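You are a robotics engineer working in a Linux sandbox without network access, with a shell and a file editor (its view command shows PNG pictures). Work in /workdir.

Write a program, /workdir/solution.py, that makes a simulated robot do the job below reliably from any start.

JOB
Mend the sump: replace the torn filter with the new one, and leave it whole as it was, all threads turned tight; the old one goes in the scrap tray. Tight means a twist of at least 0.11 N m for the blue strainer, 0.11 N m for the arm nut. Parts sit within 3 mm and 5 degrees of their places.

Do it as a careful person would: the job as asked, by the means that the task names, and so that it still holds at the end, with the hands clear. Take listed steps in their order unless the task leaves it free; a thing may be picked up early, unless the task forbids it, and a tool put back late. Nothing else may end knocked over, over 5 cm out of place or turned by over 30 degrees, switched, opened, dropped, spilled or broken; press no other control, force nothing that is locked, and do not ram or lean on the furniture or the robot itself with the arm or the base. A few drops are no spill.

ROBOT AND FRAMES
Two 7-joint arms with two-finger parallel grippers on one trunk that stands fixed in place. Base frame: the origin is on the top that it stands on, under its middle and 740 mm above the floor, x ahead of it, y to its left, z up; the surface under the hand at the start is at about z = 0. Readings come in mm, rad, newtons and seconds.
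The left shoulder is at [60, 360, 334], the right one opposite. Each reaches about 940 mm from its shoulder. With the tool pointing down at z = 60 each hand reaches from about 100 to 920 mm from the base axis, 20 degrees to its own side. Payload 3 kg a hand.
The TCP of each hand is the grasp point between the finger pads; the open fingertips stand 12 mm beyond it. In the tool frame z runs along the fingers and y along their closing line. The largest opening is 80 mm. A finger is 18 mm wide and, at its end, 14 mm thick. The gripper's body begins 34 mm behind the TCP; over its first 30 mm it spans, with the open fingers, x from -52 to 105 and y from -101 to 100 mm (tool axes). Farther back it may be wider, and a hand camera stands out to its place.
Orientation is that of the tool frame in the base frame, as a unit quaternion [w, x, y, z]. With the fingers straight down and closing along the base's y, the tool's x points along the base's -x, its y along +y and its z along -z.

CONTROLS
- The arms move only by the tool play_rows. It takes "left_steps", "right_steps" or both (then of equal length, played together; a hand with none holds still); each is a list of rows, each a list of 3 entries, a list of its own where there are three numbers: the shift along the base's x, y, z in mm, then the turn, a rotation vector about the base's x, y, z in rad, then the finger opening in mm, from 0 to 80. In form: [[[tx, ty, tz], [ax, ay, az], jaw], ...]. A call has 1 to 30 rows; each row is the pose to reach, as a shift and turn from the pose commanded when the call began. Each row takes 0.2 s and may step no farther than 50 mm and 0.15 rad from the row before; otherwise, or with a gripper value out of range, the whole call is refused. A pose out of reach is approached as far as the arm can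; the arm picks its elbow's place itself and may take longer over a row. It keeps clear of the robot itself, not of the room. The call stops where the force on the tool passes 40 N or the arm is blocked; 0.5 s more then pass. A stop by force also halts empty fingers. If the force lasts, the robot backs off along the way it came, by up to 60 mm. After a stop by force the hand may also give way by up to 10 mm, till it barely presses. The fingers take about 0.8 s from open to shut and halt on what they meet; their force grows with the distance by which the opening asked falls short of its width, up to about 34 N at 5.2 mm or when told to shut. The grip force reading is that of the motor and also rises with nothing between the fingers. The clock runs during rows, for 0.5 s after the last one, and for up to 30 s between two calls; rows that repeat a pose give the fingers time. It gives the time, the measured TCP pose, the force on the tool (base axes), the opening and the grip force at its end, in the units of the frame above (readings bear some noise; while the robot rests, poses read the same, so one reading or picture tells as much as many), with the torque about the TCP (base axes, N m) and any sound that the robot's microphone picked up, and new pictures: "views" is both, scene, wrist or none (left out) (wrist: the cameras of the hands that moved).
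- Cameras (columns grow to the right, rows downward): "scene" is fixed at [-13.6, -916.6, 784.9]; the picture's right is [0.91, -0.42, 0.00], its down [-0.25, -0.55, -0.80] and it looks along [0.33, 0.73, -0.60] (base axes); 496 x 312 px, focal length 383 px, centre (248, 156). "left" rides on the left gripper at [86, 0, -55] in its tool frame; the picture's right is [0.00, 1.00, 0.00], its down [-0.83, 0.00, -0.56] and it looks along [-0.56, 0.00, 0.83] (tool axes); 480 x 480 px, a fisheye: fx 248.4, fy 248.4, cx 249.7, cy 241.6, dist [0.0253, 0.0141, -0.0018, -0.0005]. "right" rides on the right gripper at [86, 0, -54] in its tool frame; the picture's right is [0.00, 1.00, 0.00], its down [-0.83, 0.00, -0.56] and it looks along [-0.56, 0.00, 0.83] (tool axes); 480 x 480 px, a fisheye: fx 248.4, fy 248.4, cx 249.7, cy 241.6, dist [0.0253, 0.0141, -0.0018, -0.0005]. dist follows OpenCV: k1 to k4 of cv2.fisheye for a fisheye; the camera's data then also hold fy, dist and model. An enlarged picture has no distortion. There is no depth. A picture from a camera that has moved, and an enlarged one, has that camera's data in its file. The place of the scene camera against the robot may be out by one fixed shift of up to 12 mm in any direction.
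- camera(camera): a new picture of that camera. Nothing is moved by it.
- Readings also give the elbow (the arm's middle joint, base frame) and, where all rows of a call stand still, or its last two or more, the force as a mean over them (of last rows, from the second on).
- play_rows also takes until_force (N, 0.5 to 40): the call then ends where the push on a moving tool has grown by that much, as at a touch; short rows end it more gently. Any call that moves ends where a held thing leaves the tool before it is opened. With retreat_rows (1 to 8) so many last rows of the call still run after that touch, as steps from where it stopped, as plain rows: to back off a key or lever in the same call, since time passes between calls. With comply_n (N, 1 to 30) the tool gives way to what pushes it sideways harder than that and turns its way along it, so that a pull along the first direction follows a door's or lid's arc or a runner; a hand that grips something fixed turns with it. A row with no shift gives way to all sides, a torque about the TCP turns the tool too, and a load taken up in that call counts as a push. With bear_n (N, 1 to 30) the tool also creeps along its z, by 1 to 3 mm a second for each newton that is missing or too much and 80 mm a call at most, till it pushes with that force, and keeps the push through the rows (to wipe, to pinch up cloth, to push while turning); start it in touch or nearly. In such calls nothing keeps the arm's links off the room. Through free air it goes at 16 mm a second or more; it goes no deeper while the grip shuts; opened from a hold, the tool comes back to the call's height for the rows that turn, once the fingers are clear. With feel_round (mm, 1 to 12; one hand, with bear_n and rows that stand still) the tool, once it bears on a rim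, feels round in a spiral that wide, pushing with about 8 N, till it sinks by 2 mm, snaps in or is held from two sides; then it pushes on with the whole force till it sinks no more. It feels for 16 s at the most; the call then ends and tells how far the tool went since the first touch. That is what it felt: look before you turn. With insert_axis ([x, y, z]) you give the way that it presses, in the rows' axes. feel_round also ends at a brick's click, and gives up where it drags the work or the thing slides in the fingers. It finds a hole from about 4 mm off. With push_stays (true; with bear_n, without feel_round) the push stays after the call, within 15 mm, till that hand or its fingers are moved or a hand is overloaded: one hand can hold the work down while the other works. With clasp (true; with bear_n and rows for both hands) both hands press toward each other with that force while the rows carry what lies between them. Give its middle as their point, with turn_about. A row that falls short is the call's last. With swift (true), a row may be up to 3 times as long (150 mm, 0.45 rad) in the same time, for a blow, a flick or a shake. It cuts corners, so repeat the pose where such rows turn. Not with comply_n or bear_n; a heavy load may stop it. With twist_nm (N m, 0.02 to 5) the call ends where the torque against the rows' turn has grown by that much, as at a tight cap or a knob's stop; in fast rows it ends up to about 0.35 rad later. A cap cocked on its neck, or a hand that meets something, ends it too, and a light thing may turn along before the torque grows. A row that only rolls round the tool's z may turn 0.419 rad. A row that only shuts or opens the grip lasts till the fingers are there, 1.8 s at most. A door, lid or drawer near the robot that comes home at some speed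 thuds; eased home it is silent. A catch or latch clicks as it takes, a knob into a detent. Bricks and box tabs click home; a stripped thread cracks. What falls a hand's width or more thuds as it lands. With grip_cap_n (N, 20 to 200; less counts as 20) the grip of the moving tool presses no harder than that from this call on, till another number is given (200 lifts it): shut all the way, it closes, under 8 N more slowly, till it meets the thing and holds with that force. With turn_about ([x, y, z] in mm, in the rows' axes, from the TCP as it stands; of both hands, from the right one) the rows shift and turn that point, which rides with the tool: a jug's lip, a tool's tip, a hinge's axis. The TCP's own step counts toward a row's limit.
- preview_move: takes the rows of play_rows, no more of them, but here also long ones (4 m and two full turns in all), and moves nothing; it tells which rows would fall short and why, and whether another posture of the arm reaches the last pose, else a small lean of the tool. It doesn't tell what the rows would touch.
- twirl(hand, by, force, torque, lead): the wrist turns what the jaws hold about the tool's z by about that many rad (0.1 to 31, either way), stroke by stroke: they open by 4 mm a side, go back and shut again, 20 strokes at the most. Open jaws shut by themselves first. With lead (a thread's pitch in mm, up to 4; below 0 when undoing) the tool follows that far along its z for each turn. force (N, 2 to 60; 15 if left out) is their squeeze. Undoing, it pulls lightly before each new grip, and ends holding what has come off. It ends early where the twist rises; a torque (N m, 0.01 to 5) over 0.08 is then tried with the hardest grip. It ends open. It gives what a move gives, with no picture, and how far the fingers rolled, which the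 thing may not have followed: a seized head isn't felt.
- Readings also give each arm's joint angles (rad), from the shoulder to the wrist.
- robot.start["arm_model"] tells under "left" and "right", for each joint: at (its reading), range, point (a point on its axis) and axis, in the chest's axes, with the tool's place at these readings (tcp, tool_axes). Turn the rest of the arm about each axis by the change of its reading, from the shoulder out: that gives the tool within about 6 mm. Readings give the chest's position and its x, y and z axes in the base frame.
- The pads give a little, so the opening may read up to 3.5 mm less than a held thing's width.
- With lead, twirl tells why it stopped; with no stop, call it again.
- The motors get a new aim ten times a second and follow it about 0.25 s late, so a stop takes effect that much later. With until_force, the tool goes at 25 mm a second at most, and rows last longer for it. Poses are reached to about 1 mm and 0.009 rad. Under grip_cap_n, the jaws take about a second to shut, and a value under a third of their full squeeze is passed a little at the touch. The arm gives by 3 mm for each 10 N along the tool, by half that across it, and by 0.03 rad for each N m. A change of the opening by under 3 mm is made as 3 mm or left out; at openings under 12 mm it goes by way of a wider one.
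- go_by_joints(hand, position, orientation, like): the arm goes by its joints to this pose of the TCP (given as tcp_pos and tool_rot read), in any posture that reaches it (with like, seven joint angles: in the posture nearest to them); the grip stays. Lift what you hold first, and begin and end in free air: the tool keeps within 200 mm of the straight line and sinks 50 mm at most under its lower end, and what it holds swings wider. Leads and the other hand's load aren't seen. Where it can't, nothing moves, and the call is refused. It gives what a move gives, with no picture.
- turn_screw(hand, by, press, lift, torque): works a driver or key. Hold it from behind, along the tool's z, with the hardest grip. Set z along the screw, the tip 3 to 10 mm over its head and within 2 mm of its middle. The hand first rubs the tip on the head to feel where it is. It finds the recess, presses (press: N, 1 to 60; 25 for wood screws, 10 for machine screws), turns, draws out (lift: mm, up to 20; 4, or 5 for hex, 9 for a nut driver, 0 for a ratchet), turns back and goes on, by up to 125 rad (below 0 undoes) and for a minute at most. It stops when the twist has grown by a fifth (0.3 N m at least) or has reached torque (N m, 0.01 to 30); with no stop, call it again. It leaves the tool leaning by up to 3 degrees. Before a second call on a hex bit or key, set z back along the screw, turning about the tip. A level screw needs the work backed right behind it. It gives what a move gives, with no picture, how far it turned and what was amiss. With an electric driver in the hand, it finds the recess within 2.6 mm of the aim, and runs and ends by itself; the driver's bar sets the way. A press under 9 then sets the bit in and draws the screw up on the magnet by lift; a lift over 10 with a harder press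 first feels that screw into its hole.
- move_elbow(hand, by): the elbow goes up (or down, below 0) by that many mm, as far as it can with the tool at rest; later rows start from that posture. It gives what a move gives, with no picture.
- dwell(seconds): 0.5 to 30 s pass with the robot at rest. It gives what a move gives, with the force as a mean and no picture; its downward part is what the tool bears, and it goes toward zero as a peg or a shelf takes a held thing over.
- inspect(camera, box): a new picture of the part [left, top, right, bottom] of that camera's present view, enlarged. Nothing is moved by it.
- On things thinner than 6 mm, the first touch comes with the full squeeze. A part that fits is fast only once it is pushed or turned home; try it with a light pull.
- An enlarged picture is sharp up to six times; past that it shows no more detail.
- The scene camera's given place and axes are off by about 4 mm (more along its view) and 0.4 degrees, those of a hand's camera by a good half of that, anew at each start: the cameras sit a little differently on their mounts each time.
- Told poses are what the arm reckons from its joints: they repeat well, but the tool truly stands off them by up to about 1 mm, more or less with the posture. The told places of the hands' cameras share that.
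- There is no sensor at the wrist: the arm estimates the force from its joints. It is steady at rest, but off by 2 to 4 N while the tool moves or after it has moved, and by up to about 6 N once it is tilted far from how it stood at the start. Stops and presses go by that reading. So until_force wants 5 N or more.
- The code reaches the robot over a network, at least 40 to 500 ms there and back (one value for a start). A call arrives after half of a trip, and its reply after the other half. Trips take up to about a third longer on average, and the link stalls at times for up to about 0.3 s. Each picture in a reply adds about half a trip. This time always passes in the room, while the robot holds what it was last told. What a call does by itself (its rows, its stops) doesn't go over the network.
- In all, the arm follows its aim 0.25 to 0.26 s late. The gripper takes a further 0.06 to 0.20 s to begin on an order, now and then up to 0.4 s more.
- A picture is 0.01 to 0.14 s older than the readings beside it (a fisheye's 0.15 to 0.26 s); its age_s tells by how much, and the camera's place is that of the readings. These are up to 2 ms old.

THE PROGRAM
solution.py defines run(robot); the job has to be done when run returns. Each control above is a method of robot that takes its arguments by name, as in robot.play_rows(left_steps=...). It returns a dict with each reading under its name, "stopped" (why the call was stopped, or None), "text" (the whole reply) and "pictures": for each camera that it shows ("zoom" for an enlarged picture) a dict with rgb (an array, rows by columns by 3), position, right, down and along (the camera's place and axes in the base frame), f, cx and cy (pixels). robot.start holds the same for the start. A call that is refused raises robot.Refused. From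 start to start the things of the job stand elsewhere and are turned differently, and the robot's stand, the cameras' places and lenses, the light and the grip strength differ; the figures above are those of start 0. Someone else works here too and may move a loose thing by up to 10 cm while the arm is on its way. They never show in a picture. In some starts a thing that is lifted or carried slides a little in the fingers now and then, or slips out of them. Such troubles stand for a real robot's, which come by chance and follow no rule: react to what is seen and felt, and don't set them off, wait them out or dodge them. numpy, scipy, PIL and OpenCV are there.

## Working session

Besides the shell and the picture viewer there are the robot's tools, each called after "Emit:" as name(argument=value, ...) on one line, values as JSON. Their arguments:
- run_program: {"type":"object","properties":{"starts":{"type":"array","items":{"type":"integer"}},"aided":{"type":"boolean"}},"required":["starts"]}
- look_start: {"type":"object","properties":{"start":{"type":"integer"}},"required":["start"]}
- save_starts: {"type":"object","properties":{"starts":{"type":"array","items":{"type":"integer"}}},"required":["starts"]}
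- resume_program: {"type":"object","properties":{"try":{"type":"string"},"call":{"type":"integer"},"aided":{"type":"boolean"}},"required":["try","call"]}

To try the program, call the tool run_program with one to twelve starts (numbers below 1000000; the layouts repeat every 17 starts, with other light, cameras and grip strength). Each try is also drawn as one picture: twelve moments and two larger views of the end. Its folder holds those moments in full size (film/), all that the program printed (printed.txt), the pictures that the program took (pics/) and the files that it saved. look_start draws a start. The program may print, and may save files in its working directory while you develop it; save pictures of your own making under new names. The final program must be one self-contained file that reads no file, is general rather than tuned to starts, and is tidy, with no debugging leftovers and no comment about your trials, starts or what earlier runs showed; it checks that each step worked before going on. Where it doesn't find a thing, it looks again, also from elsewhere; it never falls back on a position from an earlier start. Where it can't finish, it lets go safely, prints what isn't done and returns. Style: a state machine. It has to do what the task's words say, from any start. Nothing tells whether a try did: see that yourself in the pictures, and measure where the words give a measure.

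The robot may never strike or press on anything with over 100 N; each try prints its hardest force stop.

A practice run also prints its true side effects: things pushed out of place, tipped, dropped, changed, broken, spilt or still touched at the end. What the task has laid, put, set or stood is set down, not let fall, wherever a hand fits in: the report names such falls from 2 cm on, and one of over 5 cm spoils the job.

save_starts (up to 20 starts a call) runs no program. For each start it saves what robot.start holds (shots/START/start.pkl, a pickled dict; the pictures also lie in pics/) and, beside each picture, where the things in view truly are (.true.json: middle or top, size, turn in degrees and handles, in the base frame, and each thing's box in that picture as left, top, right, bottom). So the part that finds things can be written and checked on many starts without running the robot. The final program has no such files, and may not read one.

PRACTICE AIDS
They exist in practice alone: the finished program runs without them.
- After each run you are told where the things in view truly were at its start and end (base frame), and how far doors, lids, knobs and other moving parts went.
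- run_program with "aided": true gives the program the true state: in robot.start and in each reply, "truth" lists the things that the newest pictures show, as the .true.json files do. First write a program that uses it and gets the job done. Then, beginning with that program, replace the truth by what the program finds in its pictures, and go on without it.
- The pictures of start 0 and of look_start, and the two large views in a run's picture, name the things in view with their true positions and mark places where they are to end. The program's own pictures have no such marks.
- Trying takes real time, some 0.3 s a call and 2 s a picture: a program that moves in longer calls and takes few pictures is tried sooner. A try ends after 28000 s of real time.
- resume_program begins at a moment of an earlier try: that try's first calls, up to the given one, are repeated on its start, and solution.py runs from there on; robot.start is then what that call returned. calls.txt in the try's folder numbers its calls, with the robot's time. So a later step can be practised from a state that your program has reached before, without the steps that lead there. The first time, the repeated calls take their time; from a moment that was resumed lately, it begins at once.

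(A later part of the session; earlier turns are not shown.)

View /workdir/runs/031_start0/film.png

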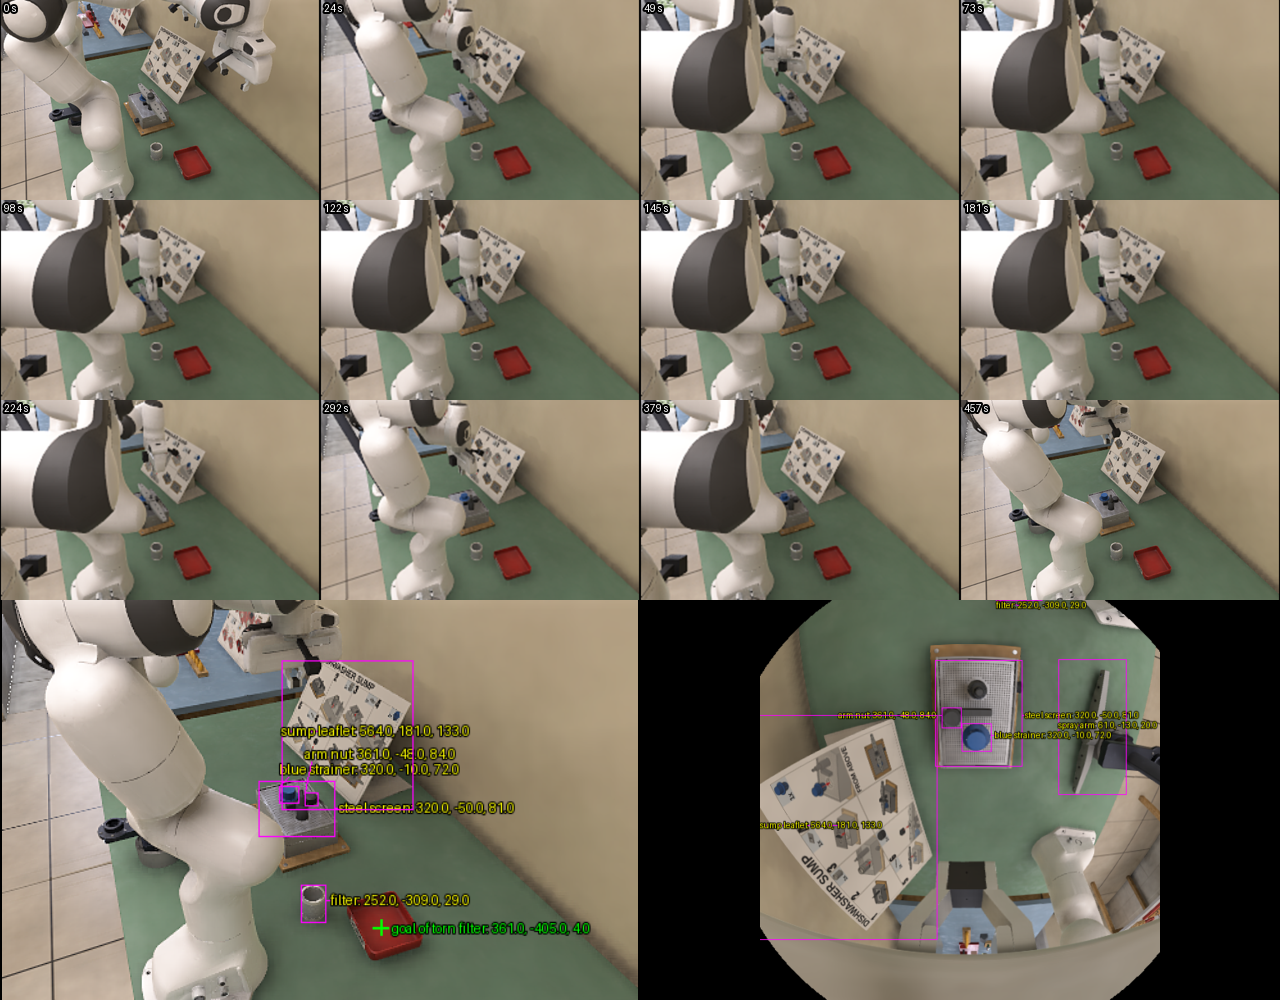

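```bash
cd /workdir && wc -l src/* && cat build.sh && cat src/a_geom.py src/b_parts.py
```

```text
  217 src/a_geom.py
  206 src/b_parts.py
  315 src/c_vision.py
  246 src/d_arm.py
  184 src/e_bench.py
  266 src/f_scout.py
  319 src/g_fitter.py
  177 src/h_job.py
  111 src/z_dev.py
 2041 total
#!/bin/bash
# usage: build.sh final | build.sh [resume-state.pkl] [hook.py]
cd /workdir
if [ "$1" = final ]; then cat src/[a-y]_*.py > solution.py
else (cat src/[a-y]_*.py; echo; echo "RESUME = '${1:+/workdir/$1}'"; echo "HOOK = '${2:+/workdir/$2}'"; cat src/z_dev.py) > solution.py; fi
python3 -m py_compile solution.py && wc -l solution.py
"""Mend the dishwasher sump: swap the torn filter for the new one and close the sump up again.

Lengths are in mm and poses are 4 x 4 matrices in the base frame. Things are found with the hand
cameras, by fitting models of the parts to the pictures.
"""
import math
from collections import Counter
from dataclasses import dataclass, replace
from enum import Enum
from functools import lru_cache

import cv2
import numpy as np
from scipy import ndimage
from scipy.spatial.transform import Rotation

# ---------------------------------------------------------------------------------------------
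# Poses
# ---------------------------------------------------------------------------------------------

TOOL_DOWN = np.diag([-1.0, 1.0, -1.0, 1.0])


def pose(shift=(0, 0, 0), turn=(0, 0, 0)):
    """The pose with this shift and this rotation vector."""
    matrix = np.eye(4)
    matrix[:3, :3] = Rotation.from_rotvec(turn).as_matrix()
    matrix[:3, 3] = shift
    return matrix


def flat(x, y, z=0.0, yaw=0.0):
    """An upright pose; yaw is in degrees."""
    return pose((x, y, z), (0, 0, math.radians(yaw)))


def tool_pose(point, yaw, tilt=0.0):
    """The tool pointing down, leaning by tilt about its closing line (camera low if above 0)."""
    return flat(*point, yaw) @ pose(turn=(0, -math.radians(tilt), 0)) @ TOOL_DOWN


def inverse(matrix):
    return np.linalg.inv(matrix)


def apply(matrix, points):
    return np.asarray(points, float) @ matrix[:3, :3].T + matrix[:3, 3]


def lifted(matrix, height):
    return pose((0, 0, height)) @ matrix


def about(point, motion):
    """The motion, carried out about this point instead of the origin."""
    return pose(point) @ motion @ pose(np.negative(point))


def turn_of(matrix):
    return Rotation.from_matrix(matrix[:3, :3]).as_rotvec()


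def angle_between(first, second):
    return math.degrees(np.linalg.norm(turn_of(first @ inverse(second))))


def yaw_of(matrix):
    """The heading in degrees, read from the y axis, which a lean of the tool leaves level."""
    return math.degrees(math.atan2(-matrix[0, 1], matrix[1, 1]))


def lean_of(matrix):
    """The angle in degrees between the pose's z axis and straight up."""
    return math.degrees(math.acos(np.clip(matrix[2, 2], -1, 1)))


def gap(first, second):
    """The level distance between two poses."""
    return float(np.linalg.norm(first[:2, 3] - second[:2, 3]))


def wrapped(degrees):
    return (degrees + 180.0) % 360.0 - 180.0


# ---------------------------------------------------------------------------------------------
# Shapes
# ---------------------------------------------------------------------------------------------

class Solid:
    """A convex outline (counter-clockwise) drawn up from z0 to z1."""

    def __init__(self, outline, z0, z1, smooth=False):
        self.outline = np.array(outline, float)
        self.z0, self.z1, self.smooth = z0, z1, smooth
        sides = np.roll(self.outline, -1, 0) - self.outline
        outward = np.c_[sides[:, 1], -sides[:, 0]] / np.linalg.norm(sides, axis=1)[:, None]
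        self.normals = np.r_[np.c_[outward, np.zeros(len(outward))], [[0, 0, 1], [0, 0, -1]]]
        self.offsets = np.r_[(outward * self.outline).sum(1), z1, -z0]
        self.corners = np.r_[self.ring(z0), self.ring(z1)]
        ends = np.r_[np.roll(self.ring(z0), -1, 0), np.roll(self.ring(z1), -1, 0)]
        self.skin = self.corners if smooth else np.r_[self.corners, (self.corners + ends) / 2]

    def ring(self, z):
        return np.c_[self.outline, np.full(len(self.outline), z)]

    def hides(self, points, eye):
        """Which points are hidden from the eye by this solid."""
        outside = points @ self.normals.T - (self.offsets - 0.3)
        rate = (eye - points) @ self.normals.T
        with np.errstate(divide="ignore", invalid="ignore"):
            crossing = -outside / rate
        enter = np.where(rate < 0, crossing, 0).max(1)
        leave = np.where(rate >= 0, crossing, 1).min(1)
        return np.maximum(enter, 0) < np.minimum(leave, 1)

    def uprights(self, eye):
        """The upright edges that show: every corner, or the two sides of a round solid."""
        if not self.smooth:
            return self.outline
        centre = self.outline.mean(0)
        radius = np.linalg.norm(self.outline[0] - centre)
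        away = eye[:2] - centre
        if np.linalg.norm(away) < 1.05 * radius:
            return np.zeros((0, 2))
        spread = math.acos(radius / np.linalg.norm(away))
        angles = math.atan2(away[1], away[0]) + np.array([-spread, spread])
        return centre + radius * np.c_[np.cos(angles), np.sin(angles)]


def circle(radius, x=0.0, y=0.0):
    angles = np.arange(36) * math.tau / 36
    return np.c_[x + radius * np.cos(angles), y + radius * np.sin(angles)]


def rectangle(x0, x1, y0, y1):
    return np.array([[x0, y0], [x1, y0], [x1, y1], [x0, y1]], float)


def rounded_rectangle(half_x, half_y, radius):
    angles = np.radians([quarter + part for quarter in (0, 90, 180, 270) for part in (1, 45, 89)])
    outward = np.c_[np.cos(angles), np.sin(angles)]
    return np.sign(outward) * [half_x - radius, half_y - radius] + radius * outward


def cylinder(radius, z0, z1, x=0.0, y=0.0):
    return Solid(circle(radius, x, y), z0, z1, smooth=True)


def block(x0, x1, y0, y1, z0, z1):
    return Solid(rectangle(x0, x1, y0, y1), z0, z1)


def along_line(starts, ends, spacing=3.0):
    """Points and directions spread over straight pieces."""
    points, directions = [np.zeros((0, 3))], [np.zeros((0, 3))]
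    for start, end in zip(starts, ends):
        length = np.linalg.norm(end - start)
        count = max(1, int(length / spacing))
        points.append(start + ((np.arange(count) + 0.5) / count)[:, None] * (end - start))
        directions.append(np.tile((end - start) / length, (count, 1)))
    return np.concatenate(points), np.concatenate(directions)


class Shape:
    """Solids that hide what is behind them, and the loops of edges that show in a picture."""

    def __init__(self, solids, loops):
        self.solids, self.loops = solids, loops
        rings = [np.c_[outline, np.full(len(outline), z)] for outline, z in loops]
        self.points, self.directions = along_line(
            np.concatenate(rings), np.concatenate([np.roll(ring, -1, 0) for ring in rings]))
        self.corners = np.concatenate([solid.corners for solid in solids])

    def edges(self, eye):
        """Points and directions of the edges, with the upright ones as the eye sees them."""
        feet, heads = [], []
        for solid in self.solids:
            for x, y in solid.uprights(eye):
                if solid.z1 - solid.z0 > 6:
                    feet.append(np.array([x, y, solid.z0 + 1]))
                    heads.append(np.array([x, y, solid.z1 - 2]))
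        points, directions = along_line(feet, heads, 2.0)
        return np.r_[self.points, points], np.r_[self.directions, directions]

    def hides(self, points, eye):
        return np.any([solid.hides(points, eye) for solid in self.solids], axis=0)

    def bottom(self, where):
        return apply(where, self.corners)[:, 2].min()

    def top(self, where):
        return apply(where, self.corners)[:, 2].max()


def joined(placed):
    """One shape from (shape, upright pose) pairs."""
    solids, loops = [], []
    for shape, where in placed:
        turn, shift, rise = where[:2, :2].T, where[:2, 3], where[2, 3]
        solids += [Solid(s.outline @ turn + shift, s.z0 + rise, s.z1 + rise, s.smooth)
                   for s in shape.solids]
        loops += [(outline @ turn + shift, z + rise) for outline, z in shape.loops]
    return Shape(solids, loops)


def cloud(solids, spacing=12.0):
    """Points all over the solids' surfaces, for clearance tests."""
    clouds = []
    for solid in solids:
        spans = zip(solid.corners.min(0), solid.corners.max(0))
        axes = [np.linspace(low, high, 2 + int((high - low) / spacing)) for low, high in spans]
        points = np.stack(np.meshgrid(*axes), -1).reshape(-1, 3)
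        depth = (solid.offsets - points @ solid.normals.T).min(1)
        clouds += [points[(depth > -0.5) & (depth < spacing / 2)], solid.corners[::3]]
    return np.concatenate(clouds)

# ---------------------------------------------------------------------------------------------
# The things of the job. Each has its origin under its middle; the sump's long axis is its y.
# ---------------------------------------------------------------------------------------------

SPINDLE_Y, WELL_Y = -45.0, 40.0
TRAY_FLOOR = 4.0


def frame(half_x, half_y, wall, z0, z1):
    """Four walls round a hollow."""
    x, y = half_x - wall, half_y - wall
    return [block(-half_x, -x, -half_y, half_y, z0, z1), block(x, half_x, -half_y, half_y, z0, z1),
            block(-x, x, -half_y, -y, z0, z1), block(-x, x, y, half_y, z0, z1)]


def sump_shape():
    board, box = rectangle(-85.2, 85.2, -130.2, 130.2), rectangle(-66, 66, -100, 100)
    solids = [Solid(board, 0, 11.2), Solid(box, 11.2, 50), *frame(66, 100, 11, 50, 70),
              *frame(66, 100, 3, 70, 76.5), cylinder(12, 50, 112, y=SPINDLE_Y),
              cylinder(7, 112, 135, y=SPINDLE_Y), cylinder(5, 135, 148, y=SPINDLE_Y)]
    return Shape(solids, [(board, 11.2), (box, 11.2), (box, 76.5), (circle(25, y=WELL_Y), 50)])


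def nut_shape():
    return Shape([cylinder(15.35, 0, 15.1), cylinder(11.7, 15.1, 20.6)],
                 [(circle(5.5), 0), (circle(15.35), 0), (circle(15.35), 15.1), (circle(11.7), 20.6)])


def spray_arm_shape():
    blade = np.array([[13.6, 15], [19, 60], [8.2, 150], [-8.2, 150], [-19, 60], [-13.6, 15]])
    rings = [(circle(radius), z) for radius in (20.6, 8.5) for z in (0, 21.5)]
    blades = [(side * blade, z) for side in (1, -1) for z in (5, 15.5)]
    nozzles = [(circle(2.6, y=side * y), 18.5) for side in (1, -1) for y in (50, 79.5, 108, 135)]
    return Shape([cylinder(20.6, 0, 21.5), Solid(blade, 5, 15.5), Solid(-blade, 5, 15.5)],
                 rings + blades + nozzles)


def strainer_shape():
    basket = [cylinder(13.3, 0, 5), cylinder(15.5, 5, 10), cylinder(17.2, 10, 25.8)]
    rings = ((13.1, 0), (17.2, 25.8), (24.9, 25.8), (24.9, 29.4), (16.3, 29.4), (16.3, 49.3))
    return Shape(basket + [cylinder(24.9, 25.8, 29.4), cylinder(16.3, 29.4, 49.3)],
                 [(circle(radius), z) for radius, z in rings])


def screen_shape():
    plate, fin = rectangle(-61, 61, -95.3, 95.3), rectangle(-24.6, 24.6, -12.8, -2.2)
    return Shape([Solid(plate, 0, 2), Solid(fin, 2, 20)],
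                 [(plate, 2), (fin, 2), (fin, 20), (circle(18.1, y=WELL_Y), 2),
                  (circle(15.5, y=SPINDLE_Y), 2)])


def filter_shape():
    rings = ((24.1, 0), (19.8, 0), (24.1, 8), (24.1, 48.3), (24.1, 56.3), (19.8, 56.3))
    return Shape([cylinder(24.1, 0, 8), cylinder(23.6, 8, 48.3), cylinder(24.1, 48.3, 56.3)],
                 [(circle(radius), z) for radius, z in rings])


def tray_shape():
    return Shape([block(-60, 60, -50, 50, 0, TRAY_FLOOR), *frame(63, 53, 4, TRAY_FLOOR, 23)],
                 [(rounded_rectangle(65, 54.8, 10.8), 23.4)])


def finger_solids(opening):
    """The two fingers in the tool's frame, tips first."""
    solids = []
    for side in (1, -1):
        for half_width, near, far, z0, z1 in ((10, -0.5, 15, -4, 13), (10.5, -0.5, 20, -12, -4),
                                              (11.5, 5, 26, -20, -12), (12, 10, 29, -34, -20)):
            ys = sorted((side * (opening / 2 + near), side * (opening / 2 + far)))
            solids.append(block(-half_width, half_width, *ys, z0, z1))
    return solids


@dataclass
class Grip:
    """A way of holding a thing."""
    pose: np.ndarray              # the thing's, in the tool
    width: float                  # between the fingers
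    for_sump: bool = False        # whether the thing can go in and out of its seat so
    play: float = 20.0            # how much wider they are on their way down round the thing
    askew: bool = False           # they meet it at an angle, at any width, and may turn it as they shut

    @property
    def opening(self):
        return min(self.width + self.play, 80)


def grips(point, width, yaws=(0,), tilts=(0,), for_sump=False):
    return [Grip(inverse(tool_pose(point, yaw, tilt)), width, for_sump) for tilt in tilts for yaw in yaws]


@dataclass(eq=False)
class Thing:
    name: str
    shape: Shape
    colour: str = "plain"
    round: bool = False
    reversible: bool = False      # its two ends are alike
    leans: tuple = ()             # about its y axis, at which it may also lie after a fall
    grips: list = ()              # for when it is upright; the usual one first
    waists: tuple = ()            # (z, width) where it is held when it isn't: from its top, its foot
    seat: np.ndarray = None       # its pose in the sump
    entry: float = 0.0            # how high above its seat it first meets a close fit
    seat_yaws: tuple = ()         # between which the hand fits round it there; none if all do
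    pitch: float = 0.0            # of its thread
    thread: float = 0.0           # how far it sinks from the thread's start to its seat
    pose: np.ndarray = None       # where it is; None while it is carried or lost
    last: np.ndarray = None       # where it was before it was picked up or got lost
    fell: bool = False            # so that it may be any way up
    perched: bool = False         # on other things, not flat on the table
    seated: bool = False          # in its seat, or on its thread
    undone: float = 0.0           # how far up its thread it then is
    fitted: bool = False          # in the place where it is to end, tight and checked

    def __post_init__(self):
        corners = self.shape.corners
        self.middle = np.array([0, 0, corners[:, 2].max() / 2])
        self.radius = np.linalg.norm(corners - self.middle, axis=1).max()
        self.cloud = cloud(self.shape.solids)
        self.rests = [self.resting(pose(turn=(0, math.radians(lean), 0))) for lean in (0, *self.leans)]

    def resting(self, where):
        """Turned as at where, but lying on the table with its middle over the origin."""
        return pose(-np.r_[apply(where, self.middle)[:2], self.shape.bottom(where)]) @ where

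    def rest_near(self, where):
        """The way of resting that is most like where; upright if that is None."""
        lean = 0 if where is None else lean_of(where)
        return min(self.rests, key=lambda rest: abs(lean_of(rest) - lean))

    def spins(self, where):
        """Whether a turn about the upright makes no difference to it at this pose."""
        return self.round and abs(where[2, 2]) > 0.97

    def motion(self, before, after):
        """What takes it from one pose to the other; a spin that makes no difference is left out."""
        if self.spins(before) and before[:3, 2] @ after[:3, 2] > 0.99:
            return pose(after[:3, 3] - before[:3, 3])
        return after @ inverse(before)

    def in_sump(self):
        return lifted(self.seat, self.undone)

    def lose(self, last, fell=False):
        self.pose, self.last, self.fell = None, last, fell or self.fell
        self.perched = self.seated = self.fitted = False

    def tipped(self, where):
        """By how many degrees it is off standing as it should."""
        return min(lean_of(where), 180 - lean_of(where)) if self.reversible else lean_of(where)

    def flips(self):
        """Half turns about its middle, after which its outline is much the same."""
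        return [about(self.middle, pose(turn=turn)) for turn in np.r_[[[0, 0, 0]], math.pi * np.eye(3)]]

    def is_upright(self):
        return lean_of(self.pose) < (14 if self.round else 40)

    def grips_now(self):
        """The ways of holding it as it lies."""
        if self.is_upright():
            return self.grips
        if not self.round:
            return [Grip(grip.pose @ self.flips()[2], grip.width) for grip in self.grips]
        axis, options = self.pose[:3, 2], []
        heading = math.degrees(math.atan2(axis[1], axis[0]))
        for yaw in np.arange(0, 360, 22.5):
            askew = yaw % 180 > 0
            for tilt in (-24, -12, 0, 12, 26) if askew else (-50, -44, -36, -24, -12, 0, 12, 20, 26):
                tool = tool_pose((0, 0, 0), heading + yaw, tilt)
                z, width = (self.middle[2], 20) if askew else self.waists[int(tool[:3, 2] @ axis > 0)]
                tool[:3, 3] = apply(self.pose, (0, 0, z)) - 6 * tool[:3, 2]
                play = 60 if askew else 10 if self.perched else 20
                options.append(Grip(inverse(tool) @ self.pose, width, play=play, askew=askew))
        return options


def make_things():
    """The things of the job by name."""
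    aslant = (-20, -35, -50, -65, 20, 35)
    filter_data = dict(round=True, reversible=True, leans=(90,), seat=flat(0, WELL_Y, 12), entry=38,
                       seat_yaws=(-90,), waists=((46, 48), (10, 48)),
                       grips=grips((0, 0, 52), 48, for_sump=True) + grips((0, 0, 50), 48, tilts=aslant))
    things = [
        Thing("arm nut", nut_shape(), round=True, leans=(90, 180), seated=True,
              seat=flat(0, SPINDLE_Y, 135), entry=13, pitch=2, thread=12, waists=((14, 31), (2, 31)),
              grips=grips((0, 0, 14.5), 31, for_sump=True) + grips((0, 0, 17.5), 31, tilts=aslant)),
        Thing("spray arm", spray_arm_shape(), leans=(90, 180), seated=True,
              seat=flat(0, SPINDLE_Y, 112), entry=23,
              grips=grips((0, 0, 15), 40, (-90, 90), for_sump=True)
              + grips((0, 0, 17.5), 40, (-90, 90), (-25,))
              + [grip for y, width in ((60, 38), (-60, 38), (105, 29), (-105, 29))
                 for grip in grips((0, y, 14.5), width, (-90, 90))]),
        Thing("blue strainer", strainer_shape(), "blue", round=True, leans=(67, 113, 180), seated=True,
              seat=flat(0, WELL_Y, 47), entry=25, seat_yaws=(-135, -45), pitch=4, thread=3.2,
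              waists=((41, 33), (15, 32)),
              grips=grips((0, 0, 45), 33, for_sump=True) + grips((0, 0, 47), 33, tilts=aslant)),
        Thing("steel screen", screen_shape(), seated=True, seat=flat(0, 0, 70), entry=42,
              grips=grips((0, -3, 17.5), 50, (90,), (0, -12), for_sump=True)
              + grips((0, -7.5, 19.5), 50, (-90, 90), (0, -25))
              + grips((0, -7.5, 19.5), 11, (0, 180), (0, -25))),
        Thing("torn filter", filter_shape(), seated=True, **filter_data),
        Thing("filter", filter_shape(), **filter_data),
        Thing("scrap tray", tray_shape(), "red"),
        Thing("sump", sump_shape(), "any")]
    return {thing.name: thing for thing in things}
```

```bash
cd /workdir && cat src/d_arm.py src/e_bench.py
```

```text
# ---------------------------------------------------------------------------------------------
# Moving
# ---------------------------------------------------------------------------------------------

class Trouble(Exception):
    """A step didn't work out; it may be tried again."""


class NoWay(Trouble):
    """A hand can't get to where it is wanted; it hasn't moved."""


HAND_BODY = cloud([block(-28, 28, -101, 101, -100, -34), block(-52, -28, -18, 18, -74, -36),
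                   block(66, 106, -18, 18, -76, -35), cylinder(50, -250, -100)], 12)


@lru_cache
def hand_points(opening):
    """Points of the hand in the tool's frame, for clearance tests."""
    return np.r_[HAND_BODY, cloud(finger_solids(opening), 10)]


class Arm:
    """One arm: its readings, the pose it was last told, and what it holds."""

    def __init__(self, robot, side, rest_bearing):
        self.robot, self.side, self.rest_bearing = robot, side, rest_bearing
        self.mirror = 1 if side == "left" else -1
        self.shoulder = np.add(robot.start["arm_model"][side]["point"][0],
                               robot.start["chest position"])
        self.note(robot.start)
        self.aim, self.jaw = self.tool, 80.0
        self.resting = False                    # out of the other arm's way
        self.mount = np.eye(4)                  # the camera's true place against the told one
        self.white = white_of(robot.start["pictures"][side])
        self.sump = None                        # the sump's pose as this arm measures it
        self.held, self.grip = None, None

    def note(self, reply):
        w, x, y, z = reply[f"{self.side}_tool_rot"]
        self.tool = pose(reply[f"{self.side}_tcp_pos"], Rotation.from_quat([x, y, z, w]).as_rotvec())
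        self.opening = reply[f"{self.side}_opening"]
        self.joints = reply[f"{self.side}_joint angles"]

    # -- what is easy for it

    def bearing(self, point):
        """The point's direction from the shoulder in degrees, and its level distance."""
        x, y = point[:2] - self.shoulder[:2]
        return math.degrees(math.atan2(y, x)), math.hypot(x, y)

    def at_bearing(self, degrees, distance, z):
        angle = math.radians(degrees)
        return np.array([self.shoulder[0] + distance * math.cos(angle),
                         self.shoulder[1] + distance * math.sin(angle), z])

    def aloft(self, bearing):
        """A tool pose high over everything."""
        return tool_pose(self.at_bearing(bearing, 420, 450), bearing)

    def easy_yaw(self, point):
        """The tool's yaw there at which the last joint is in the middle of its range."""
        return self.bearing(point)[0] - 45 * self.mirror

    def roll(self, tool):
        return wrapped(yaw_of(tool) - self.easy_yaw(tool[:3, 3]))

    def strain(self, tool):
        """Zero for an easy pose; one where a joint comes to its end or the other arm is met."""
        along = tool[:3, 2]
        flange = tool[:3, 3] - 207 * along - self.shoulder
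        outward = flange * [1, 1, 0]
        outward = outward - (outward @ along) * along
        stretch = np.linalg.norm(flange - 88 * outward / np.linalg.norm(outward))
        across = -2 * self.shoulder[:2] * [0, 1]
        passing = np.clip(across @ flange[:2] / (flange[:2] @ flange[:2]), 0, 1) * flange[:2] - across
        roll, lean = abs(self.roll(tool)), 180 - lean_of(tool)
        return max((265 - stretch) / 85, (stretch - 630) / 75, (roll - 95) / 60,
                   (260 - np.linalg.norm(passing)) / 75, 0.0) + roll / 2000 + lean / 500

    def is_twisted(self):
        """Whether the elbow has drifted far to one side."""
        return abs(self.joints[2]) > 0.9

    def in_reach(self, poses):
        """Whether the robot itself finds that it can go through these poses."""
        rows = self.rows_for(poses)[::-math.ceil(len(poses) / 30)][::-1]
        return "every row is in reach" in self.robot.preview_move(**{f"{self.side}_steps": rows})["text"]

    # -- rows

    def rows_for(self, poses):
        rows, before = [], np.zeros(3)
        for there in poses:
            turn = turn_of(there @ inverse(self.aim))
            if np.linalg.norm(turn - before) > math.pi:
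                turn = turn * (1 - math.tau / np.linalg.norm(turn))
            rows.append([(there[:3, 3] - self.aim[:3, 3]).tolist(), turn.tolist(), float(self.jaw)])
            before = turn
        return rows

    def play(self, poses, **options):
        """Go through these poses, one a row. Returns why the arm stopped early, or None."""
        while poses:
            now, poses = poses[:30], poses[30:]
            reply = self.robot.play_rows(**{f"{self.side}_steps": self.rows_for(now)}, **options)
            self.note(reply)
            stopped = reply["stopped"] or ("out of reach" if "out of reach" in reply["text"] else None)
            self.aim = self.tool if stopped else now[-1]
            if self.held and (self.is_empty() or "left the tool" in (stopped or "")):
                self.after_slip()
            if stopped:
                return stopped
        return None

    def is_empty(self):
        return self.opening < 0.65 * self.grip.width

    def after_slip(self):
        """Let the thing that slipped come to rest; it is lost unless the fingers have caught it."""
        thing = self.held
        self.note(self.robot.dwell(seconds=2))
        if self.is_empty():
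            thing.lose(self.carried(), fell=True)
            self.held = None
        raise Trouble(f"the {thing.name} slipped in the {self.side} hand")

    def between(self, start, end, share, round_base):
        """A pose on the way; the wrist turns the way that its last joint allows."""
        first, last = self.bearing(start[:3, 3]), self.bearing(end[:3, 3])
        swing = self.roll(end) - self.roll(start) + last[0] - first[0]
        point = start[:3, 3] + share * (end[:3, 3] - start[:3, 3])
        if round_base:
            point = self.at_bearing(*np.add(first, share * np.subtract(last, first)), point[2])
        rest = turn_of(flat(0, 0, 0, -swing) @ end @ inverse(start))
        there = flat(0, 0, 0, share * swing) @ pose(turn=share * rest) @ start
        there[:3, 3] = point
        return there

    def path(self, start, end, step=42.0, round_base=False):
        """The rows from start to end, with a gentle beginning and ending."""
        marks = [self.between(start, end, k / 8, round_base) for k in range(9)]
        count = math.ceil(8 * max(max(np.linalg.norm(b[:3, 3] - a[:3, 3]) / step,
                                      angle_between(a, b) / 8) for a, b in zip(marks, marks[1:])))
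        lengths = np.r_[0.5, np.ones(count - 1), 0.5] if count > 1 else np.ones(1)
        return [self.between(start, end, share, round_base)
                for share in np.cumsum(lengths) / lengths.sum()]

    # -- moves

    def follow(self, poses):
        """Move through free air, and come to rest."""
        stopped = self.play(poses + poses[-1:])
        if stopped:
            raise Trouble(f"the {self.side} arm stopped on its way: {stopped}")

    def move(self, target, step=42.0):
        self.follow(self.path(self.aim, target, step))

    def swing(self, bearing):
        """Go from one pose aloft to another by the joints, and end with the elbow up."""
        target = self.aloft(bearing)
        x, y, z, w = Rotation.from_matrix(target[:3, :3]).as_quat().tolist()
        posture = [-self.mirror * math.radians(bearing), -0.5, 0.0, 2.2, 0.0, 1.4, 0.0]
        reply = self.robot.go_by_joints(hand=self.side, position=target[:3, 3].tolist(),
                                        orientation=[w, x, y, z], like=posture)
        self.note(reply)
        self.aim = self.tool if reply["stopped"] else target
        if reply["stopped"]:
            raise Trouble(f"the {self.side} arm stopped on its way: {reply['stopped']}")

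    def settle(self, target):
        """Go to a pose close by, and take out what is left of the level error and the lean."""
        if not np.allclose(self.aim, target, atol=1e-3):
            self.move(target, 20)
        for _ in range(2):
            shift = (target[:3, 3] - self.tool[:3, 3]) * [1, 1, 0]
            turn = turn_of(target @ inverse(self.tool))
            if np.linalg.norm(shift) < 0.65 and np.linalg.norm(turn) < 0.008:
                break
            corrected = pose(turn=0.7 * turn) @ self.aim
            corrected[:3, 3] = self.aim[:3, 3] + 0.6 * shift
            self.follow([corrected])
            self.aim = target

    def feel(self, height, force=7.0, slow=16):
        """Go up or down to this height, the last of it slowly, but stop at a touch. Returns whether it touched."""
        start, way = self.aim, height - self.aim[2, 3]
        left = np.r_[np.arange(0, min(abs(way) + 0.01, slow), 2), np.arange(slow, abs(way), 5)]
        stopped = self.play([lifted(start, way - math.copysign(rest, way)) for rest in left[::-1]],
                            until_force=force)
        if stopped:
            self.aim = lifted(start, self.tool[2, 3] - start[2, 3])
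        return stopped is not None

    def spin(self, degrees):
        """Roll the tool briskly about its own axis, anticlockwise from above."""
        start, count = self.aim, math.ceil(abs(degrees) / 22)
        stopped = self.play([start @ flat(0, 0, 0, -degrees * (k + 1) / count) for k in range(count)])
        if stopped:
            raise Trouble(f"the {self.side} wrist stopped turning: {stopped}")

    def screw(self, degrees, axis, pitch, torque):
        """Follow a thread about an upright axis till the torque stops it. Returns the degrees turned."""
        start, count = self.aim, math.ceil(abs(degrees) / 8.4)

        def turned(angle):
            return about(axis, flat(0, 0, pitch * angle / 360, angle)) @ start

        if self.play([turned(degrees * (k + 1) / count) for k in range(count)], twist_nm=torque):
            measured = degrees / 2 + wrapped(yaw_of(self.tool) - yaw_of(start) - degrees / 2)
            degrees = float(np.clip(measured, *sorted((0, degrees))))
            self.aim = turned(degrees)
        return degrees

    # -- fingers and camera

    def open(self, opening):
        self.held, self.jaw = None, min(opening, 80)
        self.play([self.aim])

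    def shut_on(self, thing, grip):
        self.jaw = 0
        self.play([self.aim] * 2)
        if not grip.width - 4 < self.opening < (77 if grip.askew else grip.width + 5):
            raise Trouble(f"the fingers didn't get hold of the {thing.name}")
        self.held, self.grip = thing, grip

    def carried(self):
        """The held thing's pose."""
        return self.tool @ self.grip.pose

    def load(self):
        """(shape, pose) of what is held."""
        return [(self.held.shape, self.carried())] if self.held else []

    def body(self):
        """Points of the hand, and of what it holds, in the tool's frame."""
        hand = hand_points(round(max(self.opening, self.jaw)))
        return np.r_[hand, apply(self.grip.pose, self.held.cloud)] if self.held else hand

    def photograph(self):
        picture = self.robot.camera(camera=self.side)["pictures"][self.side]
        return View(picture, self)


# ---------------------------------------------------------------------------------------------
# The bench: what stands where, where there is room, and how to get there
# ---------------------------------------------------------------------------------------------

CELL = 2.5
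GRID = np.stack(np.meshgrid(np.arange(-150, 900, CELL), np.arange(-950, 950, CELL), indexing="ij"), -1)
UNKNOWN_HEIGHT = 285.0      # taken for all that is neither bare table nor a thing of the job
SLOPES = (None, 4.0, 1.6)   # at which that is taken to rise, as the leaflet does, where a hand must get near it
LOOSE_HEIGHT = 58.0         # a loose thing may have been moved to anywhere
CLEARANCE = 15.0
CEILING = 520.0
MIDDLE = np.array([400.0, 0.0, 0.0])


def cells(points):
    index = np.round((points[..., :2] - GRID[0, 0]) / CELL).astype(int)
    return tuple(np.clip(index[..., k], 0, GRID.shape[k] - 1) for k in (0, 1))


def widened(image, margin):
    size = 2 * round(margin / CELL) + 1
    return cv2.dilate(image.astype(np.float32), cv2.getStructuringElement(cv2.MORPH_ELLIPSE, (size, size)))


def disc(centre, radius):
    return np.linalg.norm(GRID - centre[:2], axis=-1) < radius


def relief(placed):
    """How high these (shape, pose) pairs stand on each cell."""
    heights = np.zeros(GRID.shape[:2], np.float32)
    solids = [apply(where, solid.corners) for shape, where in placed for solid in shape.solids]
    for corners in sorted(solids, key=lambda corners: corners[:, 2].max()):
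        outline = cv2.convexHull(np.c_[cells(corners)[::-1]].astype(np.int32))
        cv2.fillConvexPoly(heights, outline, corners[:, 2].max())
    return heights


@dataclass
class Stance:
    """An arm's way of holding a thing at some place, and how awkward it is."""
    arm: Arm
    grip: Grip
    tool: np.ndarray = None
    cost: float = math.inf


class Bench:
    def __init__(self, things, arms):
        self.things = things
        self.bare = np.zeros(GRID.shape[:2], bool)
        self.columns = np.any([disc(np.zeros(2), 85)] + [disc(arm.shoulder, 90) for arm in arms], axis=0)
        self.barred = []        # (arm, tool pose) that the robot has found out of its reach
        self.slope, self.corner = None, None    # one of SLOPES, and the point round which it holds

    def placed(self, *without):
        """(shape, pose) of all other things whose place is known."""
        return [(thing.shape, thing.pose) for thing in self.things.values()
                if thing.pose is not None and thing not in without]

    def in_sump(self):
        return [thing for thing in self.things.values() if thing.seated or thing.name == "sump"]

    def loose(self):
        return [thing for thing in self.things.values()
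                if thing.pose is not None and thing not in self.in_sump()]

    def note_table(self, view):
        """Mark the table that this view shows to be bare."""
        green = cv2.erode(view.colours["green"] * view.usable, np.ones((3, 3)))
        pixels = view.project(np.dstack([GRID, np.zeros(GRID.shape[:2])]))
        self.bare |= (view.read(green, pixels) > 0.99) & disc(view.eye, 2.2 * view.eye[2])

    def is_table(self, point, radius):
        return self.bare[disc(point, radius)].any()

    def heights(self, *without, margin=4):
        """How high things stand on each cell, with a margin round them."""
        known = widened(relief(self.placed()), 20) > 0
        self.bare |= known
        unknown = cv2.morphologyEx((~self.bare).astype(np.float32), cv2.MORPH_OPEN, np.ones((9, 9)))
        tall = widened(unknown, 15) * ~known * UNKNOWN_HEIGHT
        if self.slope:
            rising = self.slope * CELL * ndimage.distance_transform_edt(unknown)
            tall = np.where(disc(self.corner, 170), np.minimum(tall, rising), tall)
        return np.maximum(tall, widened(relief(self.placed(*without)), margin))

    def lies_free(self, thing):
        """Whether the thing's place is known, and clear of the other things."""
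        if thing.pose is None:
            return False
        inward = thing.middle - thing.cloud
        core = apply(thing.pose, thing.cloud + 5 * inward / (1 + np.linalg.norm(inward, axis=1, keepdims=True)))
        return (core[:, 2] - relief(self.placed(thing))[cells(core)]).min() > -2

    def headroom(self, points, heights):
        """How far the nearest of these points is above what stands under it."""
        under = cells(points)
        return -math.inf if self.columns[under].any() else (points[:, 2] - heights[under]).min()

    def is_barred(self, arm, tool):
        return any(arm is who and gap(tool, there) < 40 and angle_between(tool, there) < 17
                   for who, there in self.barred)

    def stance(self, arm, thing, grip, where, heights, in_sump=False):
        """The arm's easiest tool pose that holds the thing at where with this grip."""
        tool, yaws = where @ inverse(grip.pose), [0]
        if in_sump and not grip.for_sump:
            return Stance(arm, grip)
        if in_sump and thing.seat_yaws:
            yaws = thing.seat_yaws[:1]
        elif thing.spins(where):
            yaws = arm.easy_yaw(where[:3, 3]) - yaw_of(tool) + np.arange(-120, 121, 15)
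        tools = [about(where[:3, 3], flat(0, 0, 0, yaw)) @ tool for yaw in yaws]
        costs = [max(arm.strain(tool), arm.strain(lifted(tool, 100))) for tool in tools]
        hand = hand_points(grip.opening)
        for k in np.argsort(costs):
            if (costs[k] < 1.1 and self.headroom(apply(tools[k], hand), heights) > 1
                    and not self.is_barred(arm, tools[k])):
                return Stance(arm, grip, tools[k], costs[k])
        return Stance(arm, grip)

    def spot(self, thing, rest, stances, near, kept_free=()):
        """A free place on the table for the thing to rest so, at which all these arms can hold it."""
        heights = widened(self.heights(thing), 12)
        taken = (heights > 0) | (widened(self.columns, 40) > 0)
        for centre in kept_free:
            taken |= disc(centre, 45)
        room = ndimage.distance_transform_edt(~taken) * CELL
        points = GRID[::8, ::8][room[::8, ::8] > 25]
        points = points[[all(180 < s.arm.bearing(point)[1] < 800 for s in stances) for point in points]]
        cramped = np.maximum(130 - ndimage.distance_transform_edt(~self.columns)[cells(points)] * CELL, 0)
        distant = np.linalg.norm(points - near[:2], axis=1)
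        options = []
        for yaw in (0,) if thing.spins(rest) else range(0, 360, 15):
            footprint = apply(flat(0, 0, 0, yaw) @ rest, thing.cloud)[:, :2]
            margins = room[cells(points[:, None] + footprint)].min(1)
            costs = distant / 2500 + cramped / 300 + np.maximum(48 - margins, 0) / 100
            options += [(cost, *point, yaw) for cost, point, margin in zip(costs, points, margins)
                        if margin > 12]
        best, best_cost = None, 1.3
        for cost, x, y, yaw in sorted(options):
            if cost >= best_cost - 0.1:
                break
            where = flat(x, y, 0, yaw) @ rest
            cost += sum(self.stance(s.arm, thing, s.grip, where, heights).cost for s in stances)
            if cost < best_cost:
                best, best_cost = where, cost
        if best is None:
            raise Trouble(f"there is no room for the {thing.name}")
        return best

    def routes(self, arm, target):
        """Ways over all things to target, or to as little above it as is clear; the best first."""
        heights, body = np.maximum(self.heights(margin=14), LOOSE_HEIGHT), arm.body()

        def clear_height(tool):
            return tool[2, 3] + CLEARANCE - self.headroom(apply(tool, body), heights)

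        def inward(tool):
            way = (MIDDLE - tool[:3, 3]) * [1, 1, 0]
            return pose(way * min(1, 130 / (np.linalg.norm(way) + 1e-6))) @ tool

        def raised(tool, level):
            return lifted(tool, max(level - tool[2, 3], 0))

        def legs(stops, step, round_base):
            """Rows through the stops, with a halt at each, so that no corner is cut."""
            return [tool for a, b in zip(stops, stops[1:]) if not np.allclose(a, b, atol=1e-3)
                    for tool in arm.path(a, b, step, round_base) + [b]]

        start, routes = arm.aim, []
        end = raised(target, min(clear_height(target), CEILING))
        for stops in ([start, end], [start, inward(end), end], [start, inward(start), end],
                      [start, inward(start), inward(end), end]):
            for round_base in (False, True):
                needs = [(clear_height(tool), tool[2, 3]) for tool in legs(stops, 14, round_base)]
                level = max([clear for clear, z in needs if clear > z + 1], default=0.0)
                if level < CEILING:
                    way = legs([start, *(raised(stop, level) for stop in stops), end], 42, round_base)
                    routes.append((len(way) + 60 * max(map(arm.strain, way + [end])), way or [end]))
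        return [way for _, way in sorted(routes, key=lambda route: route[0])]
```

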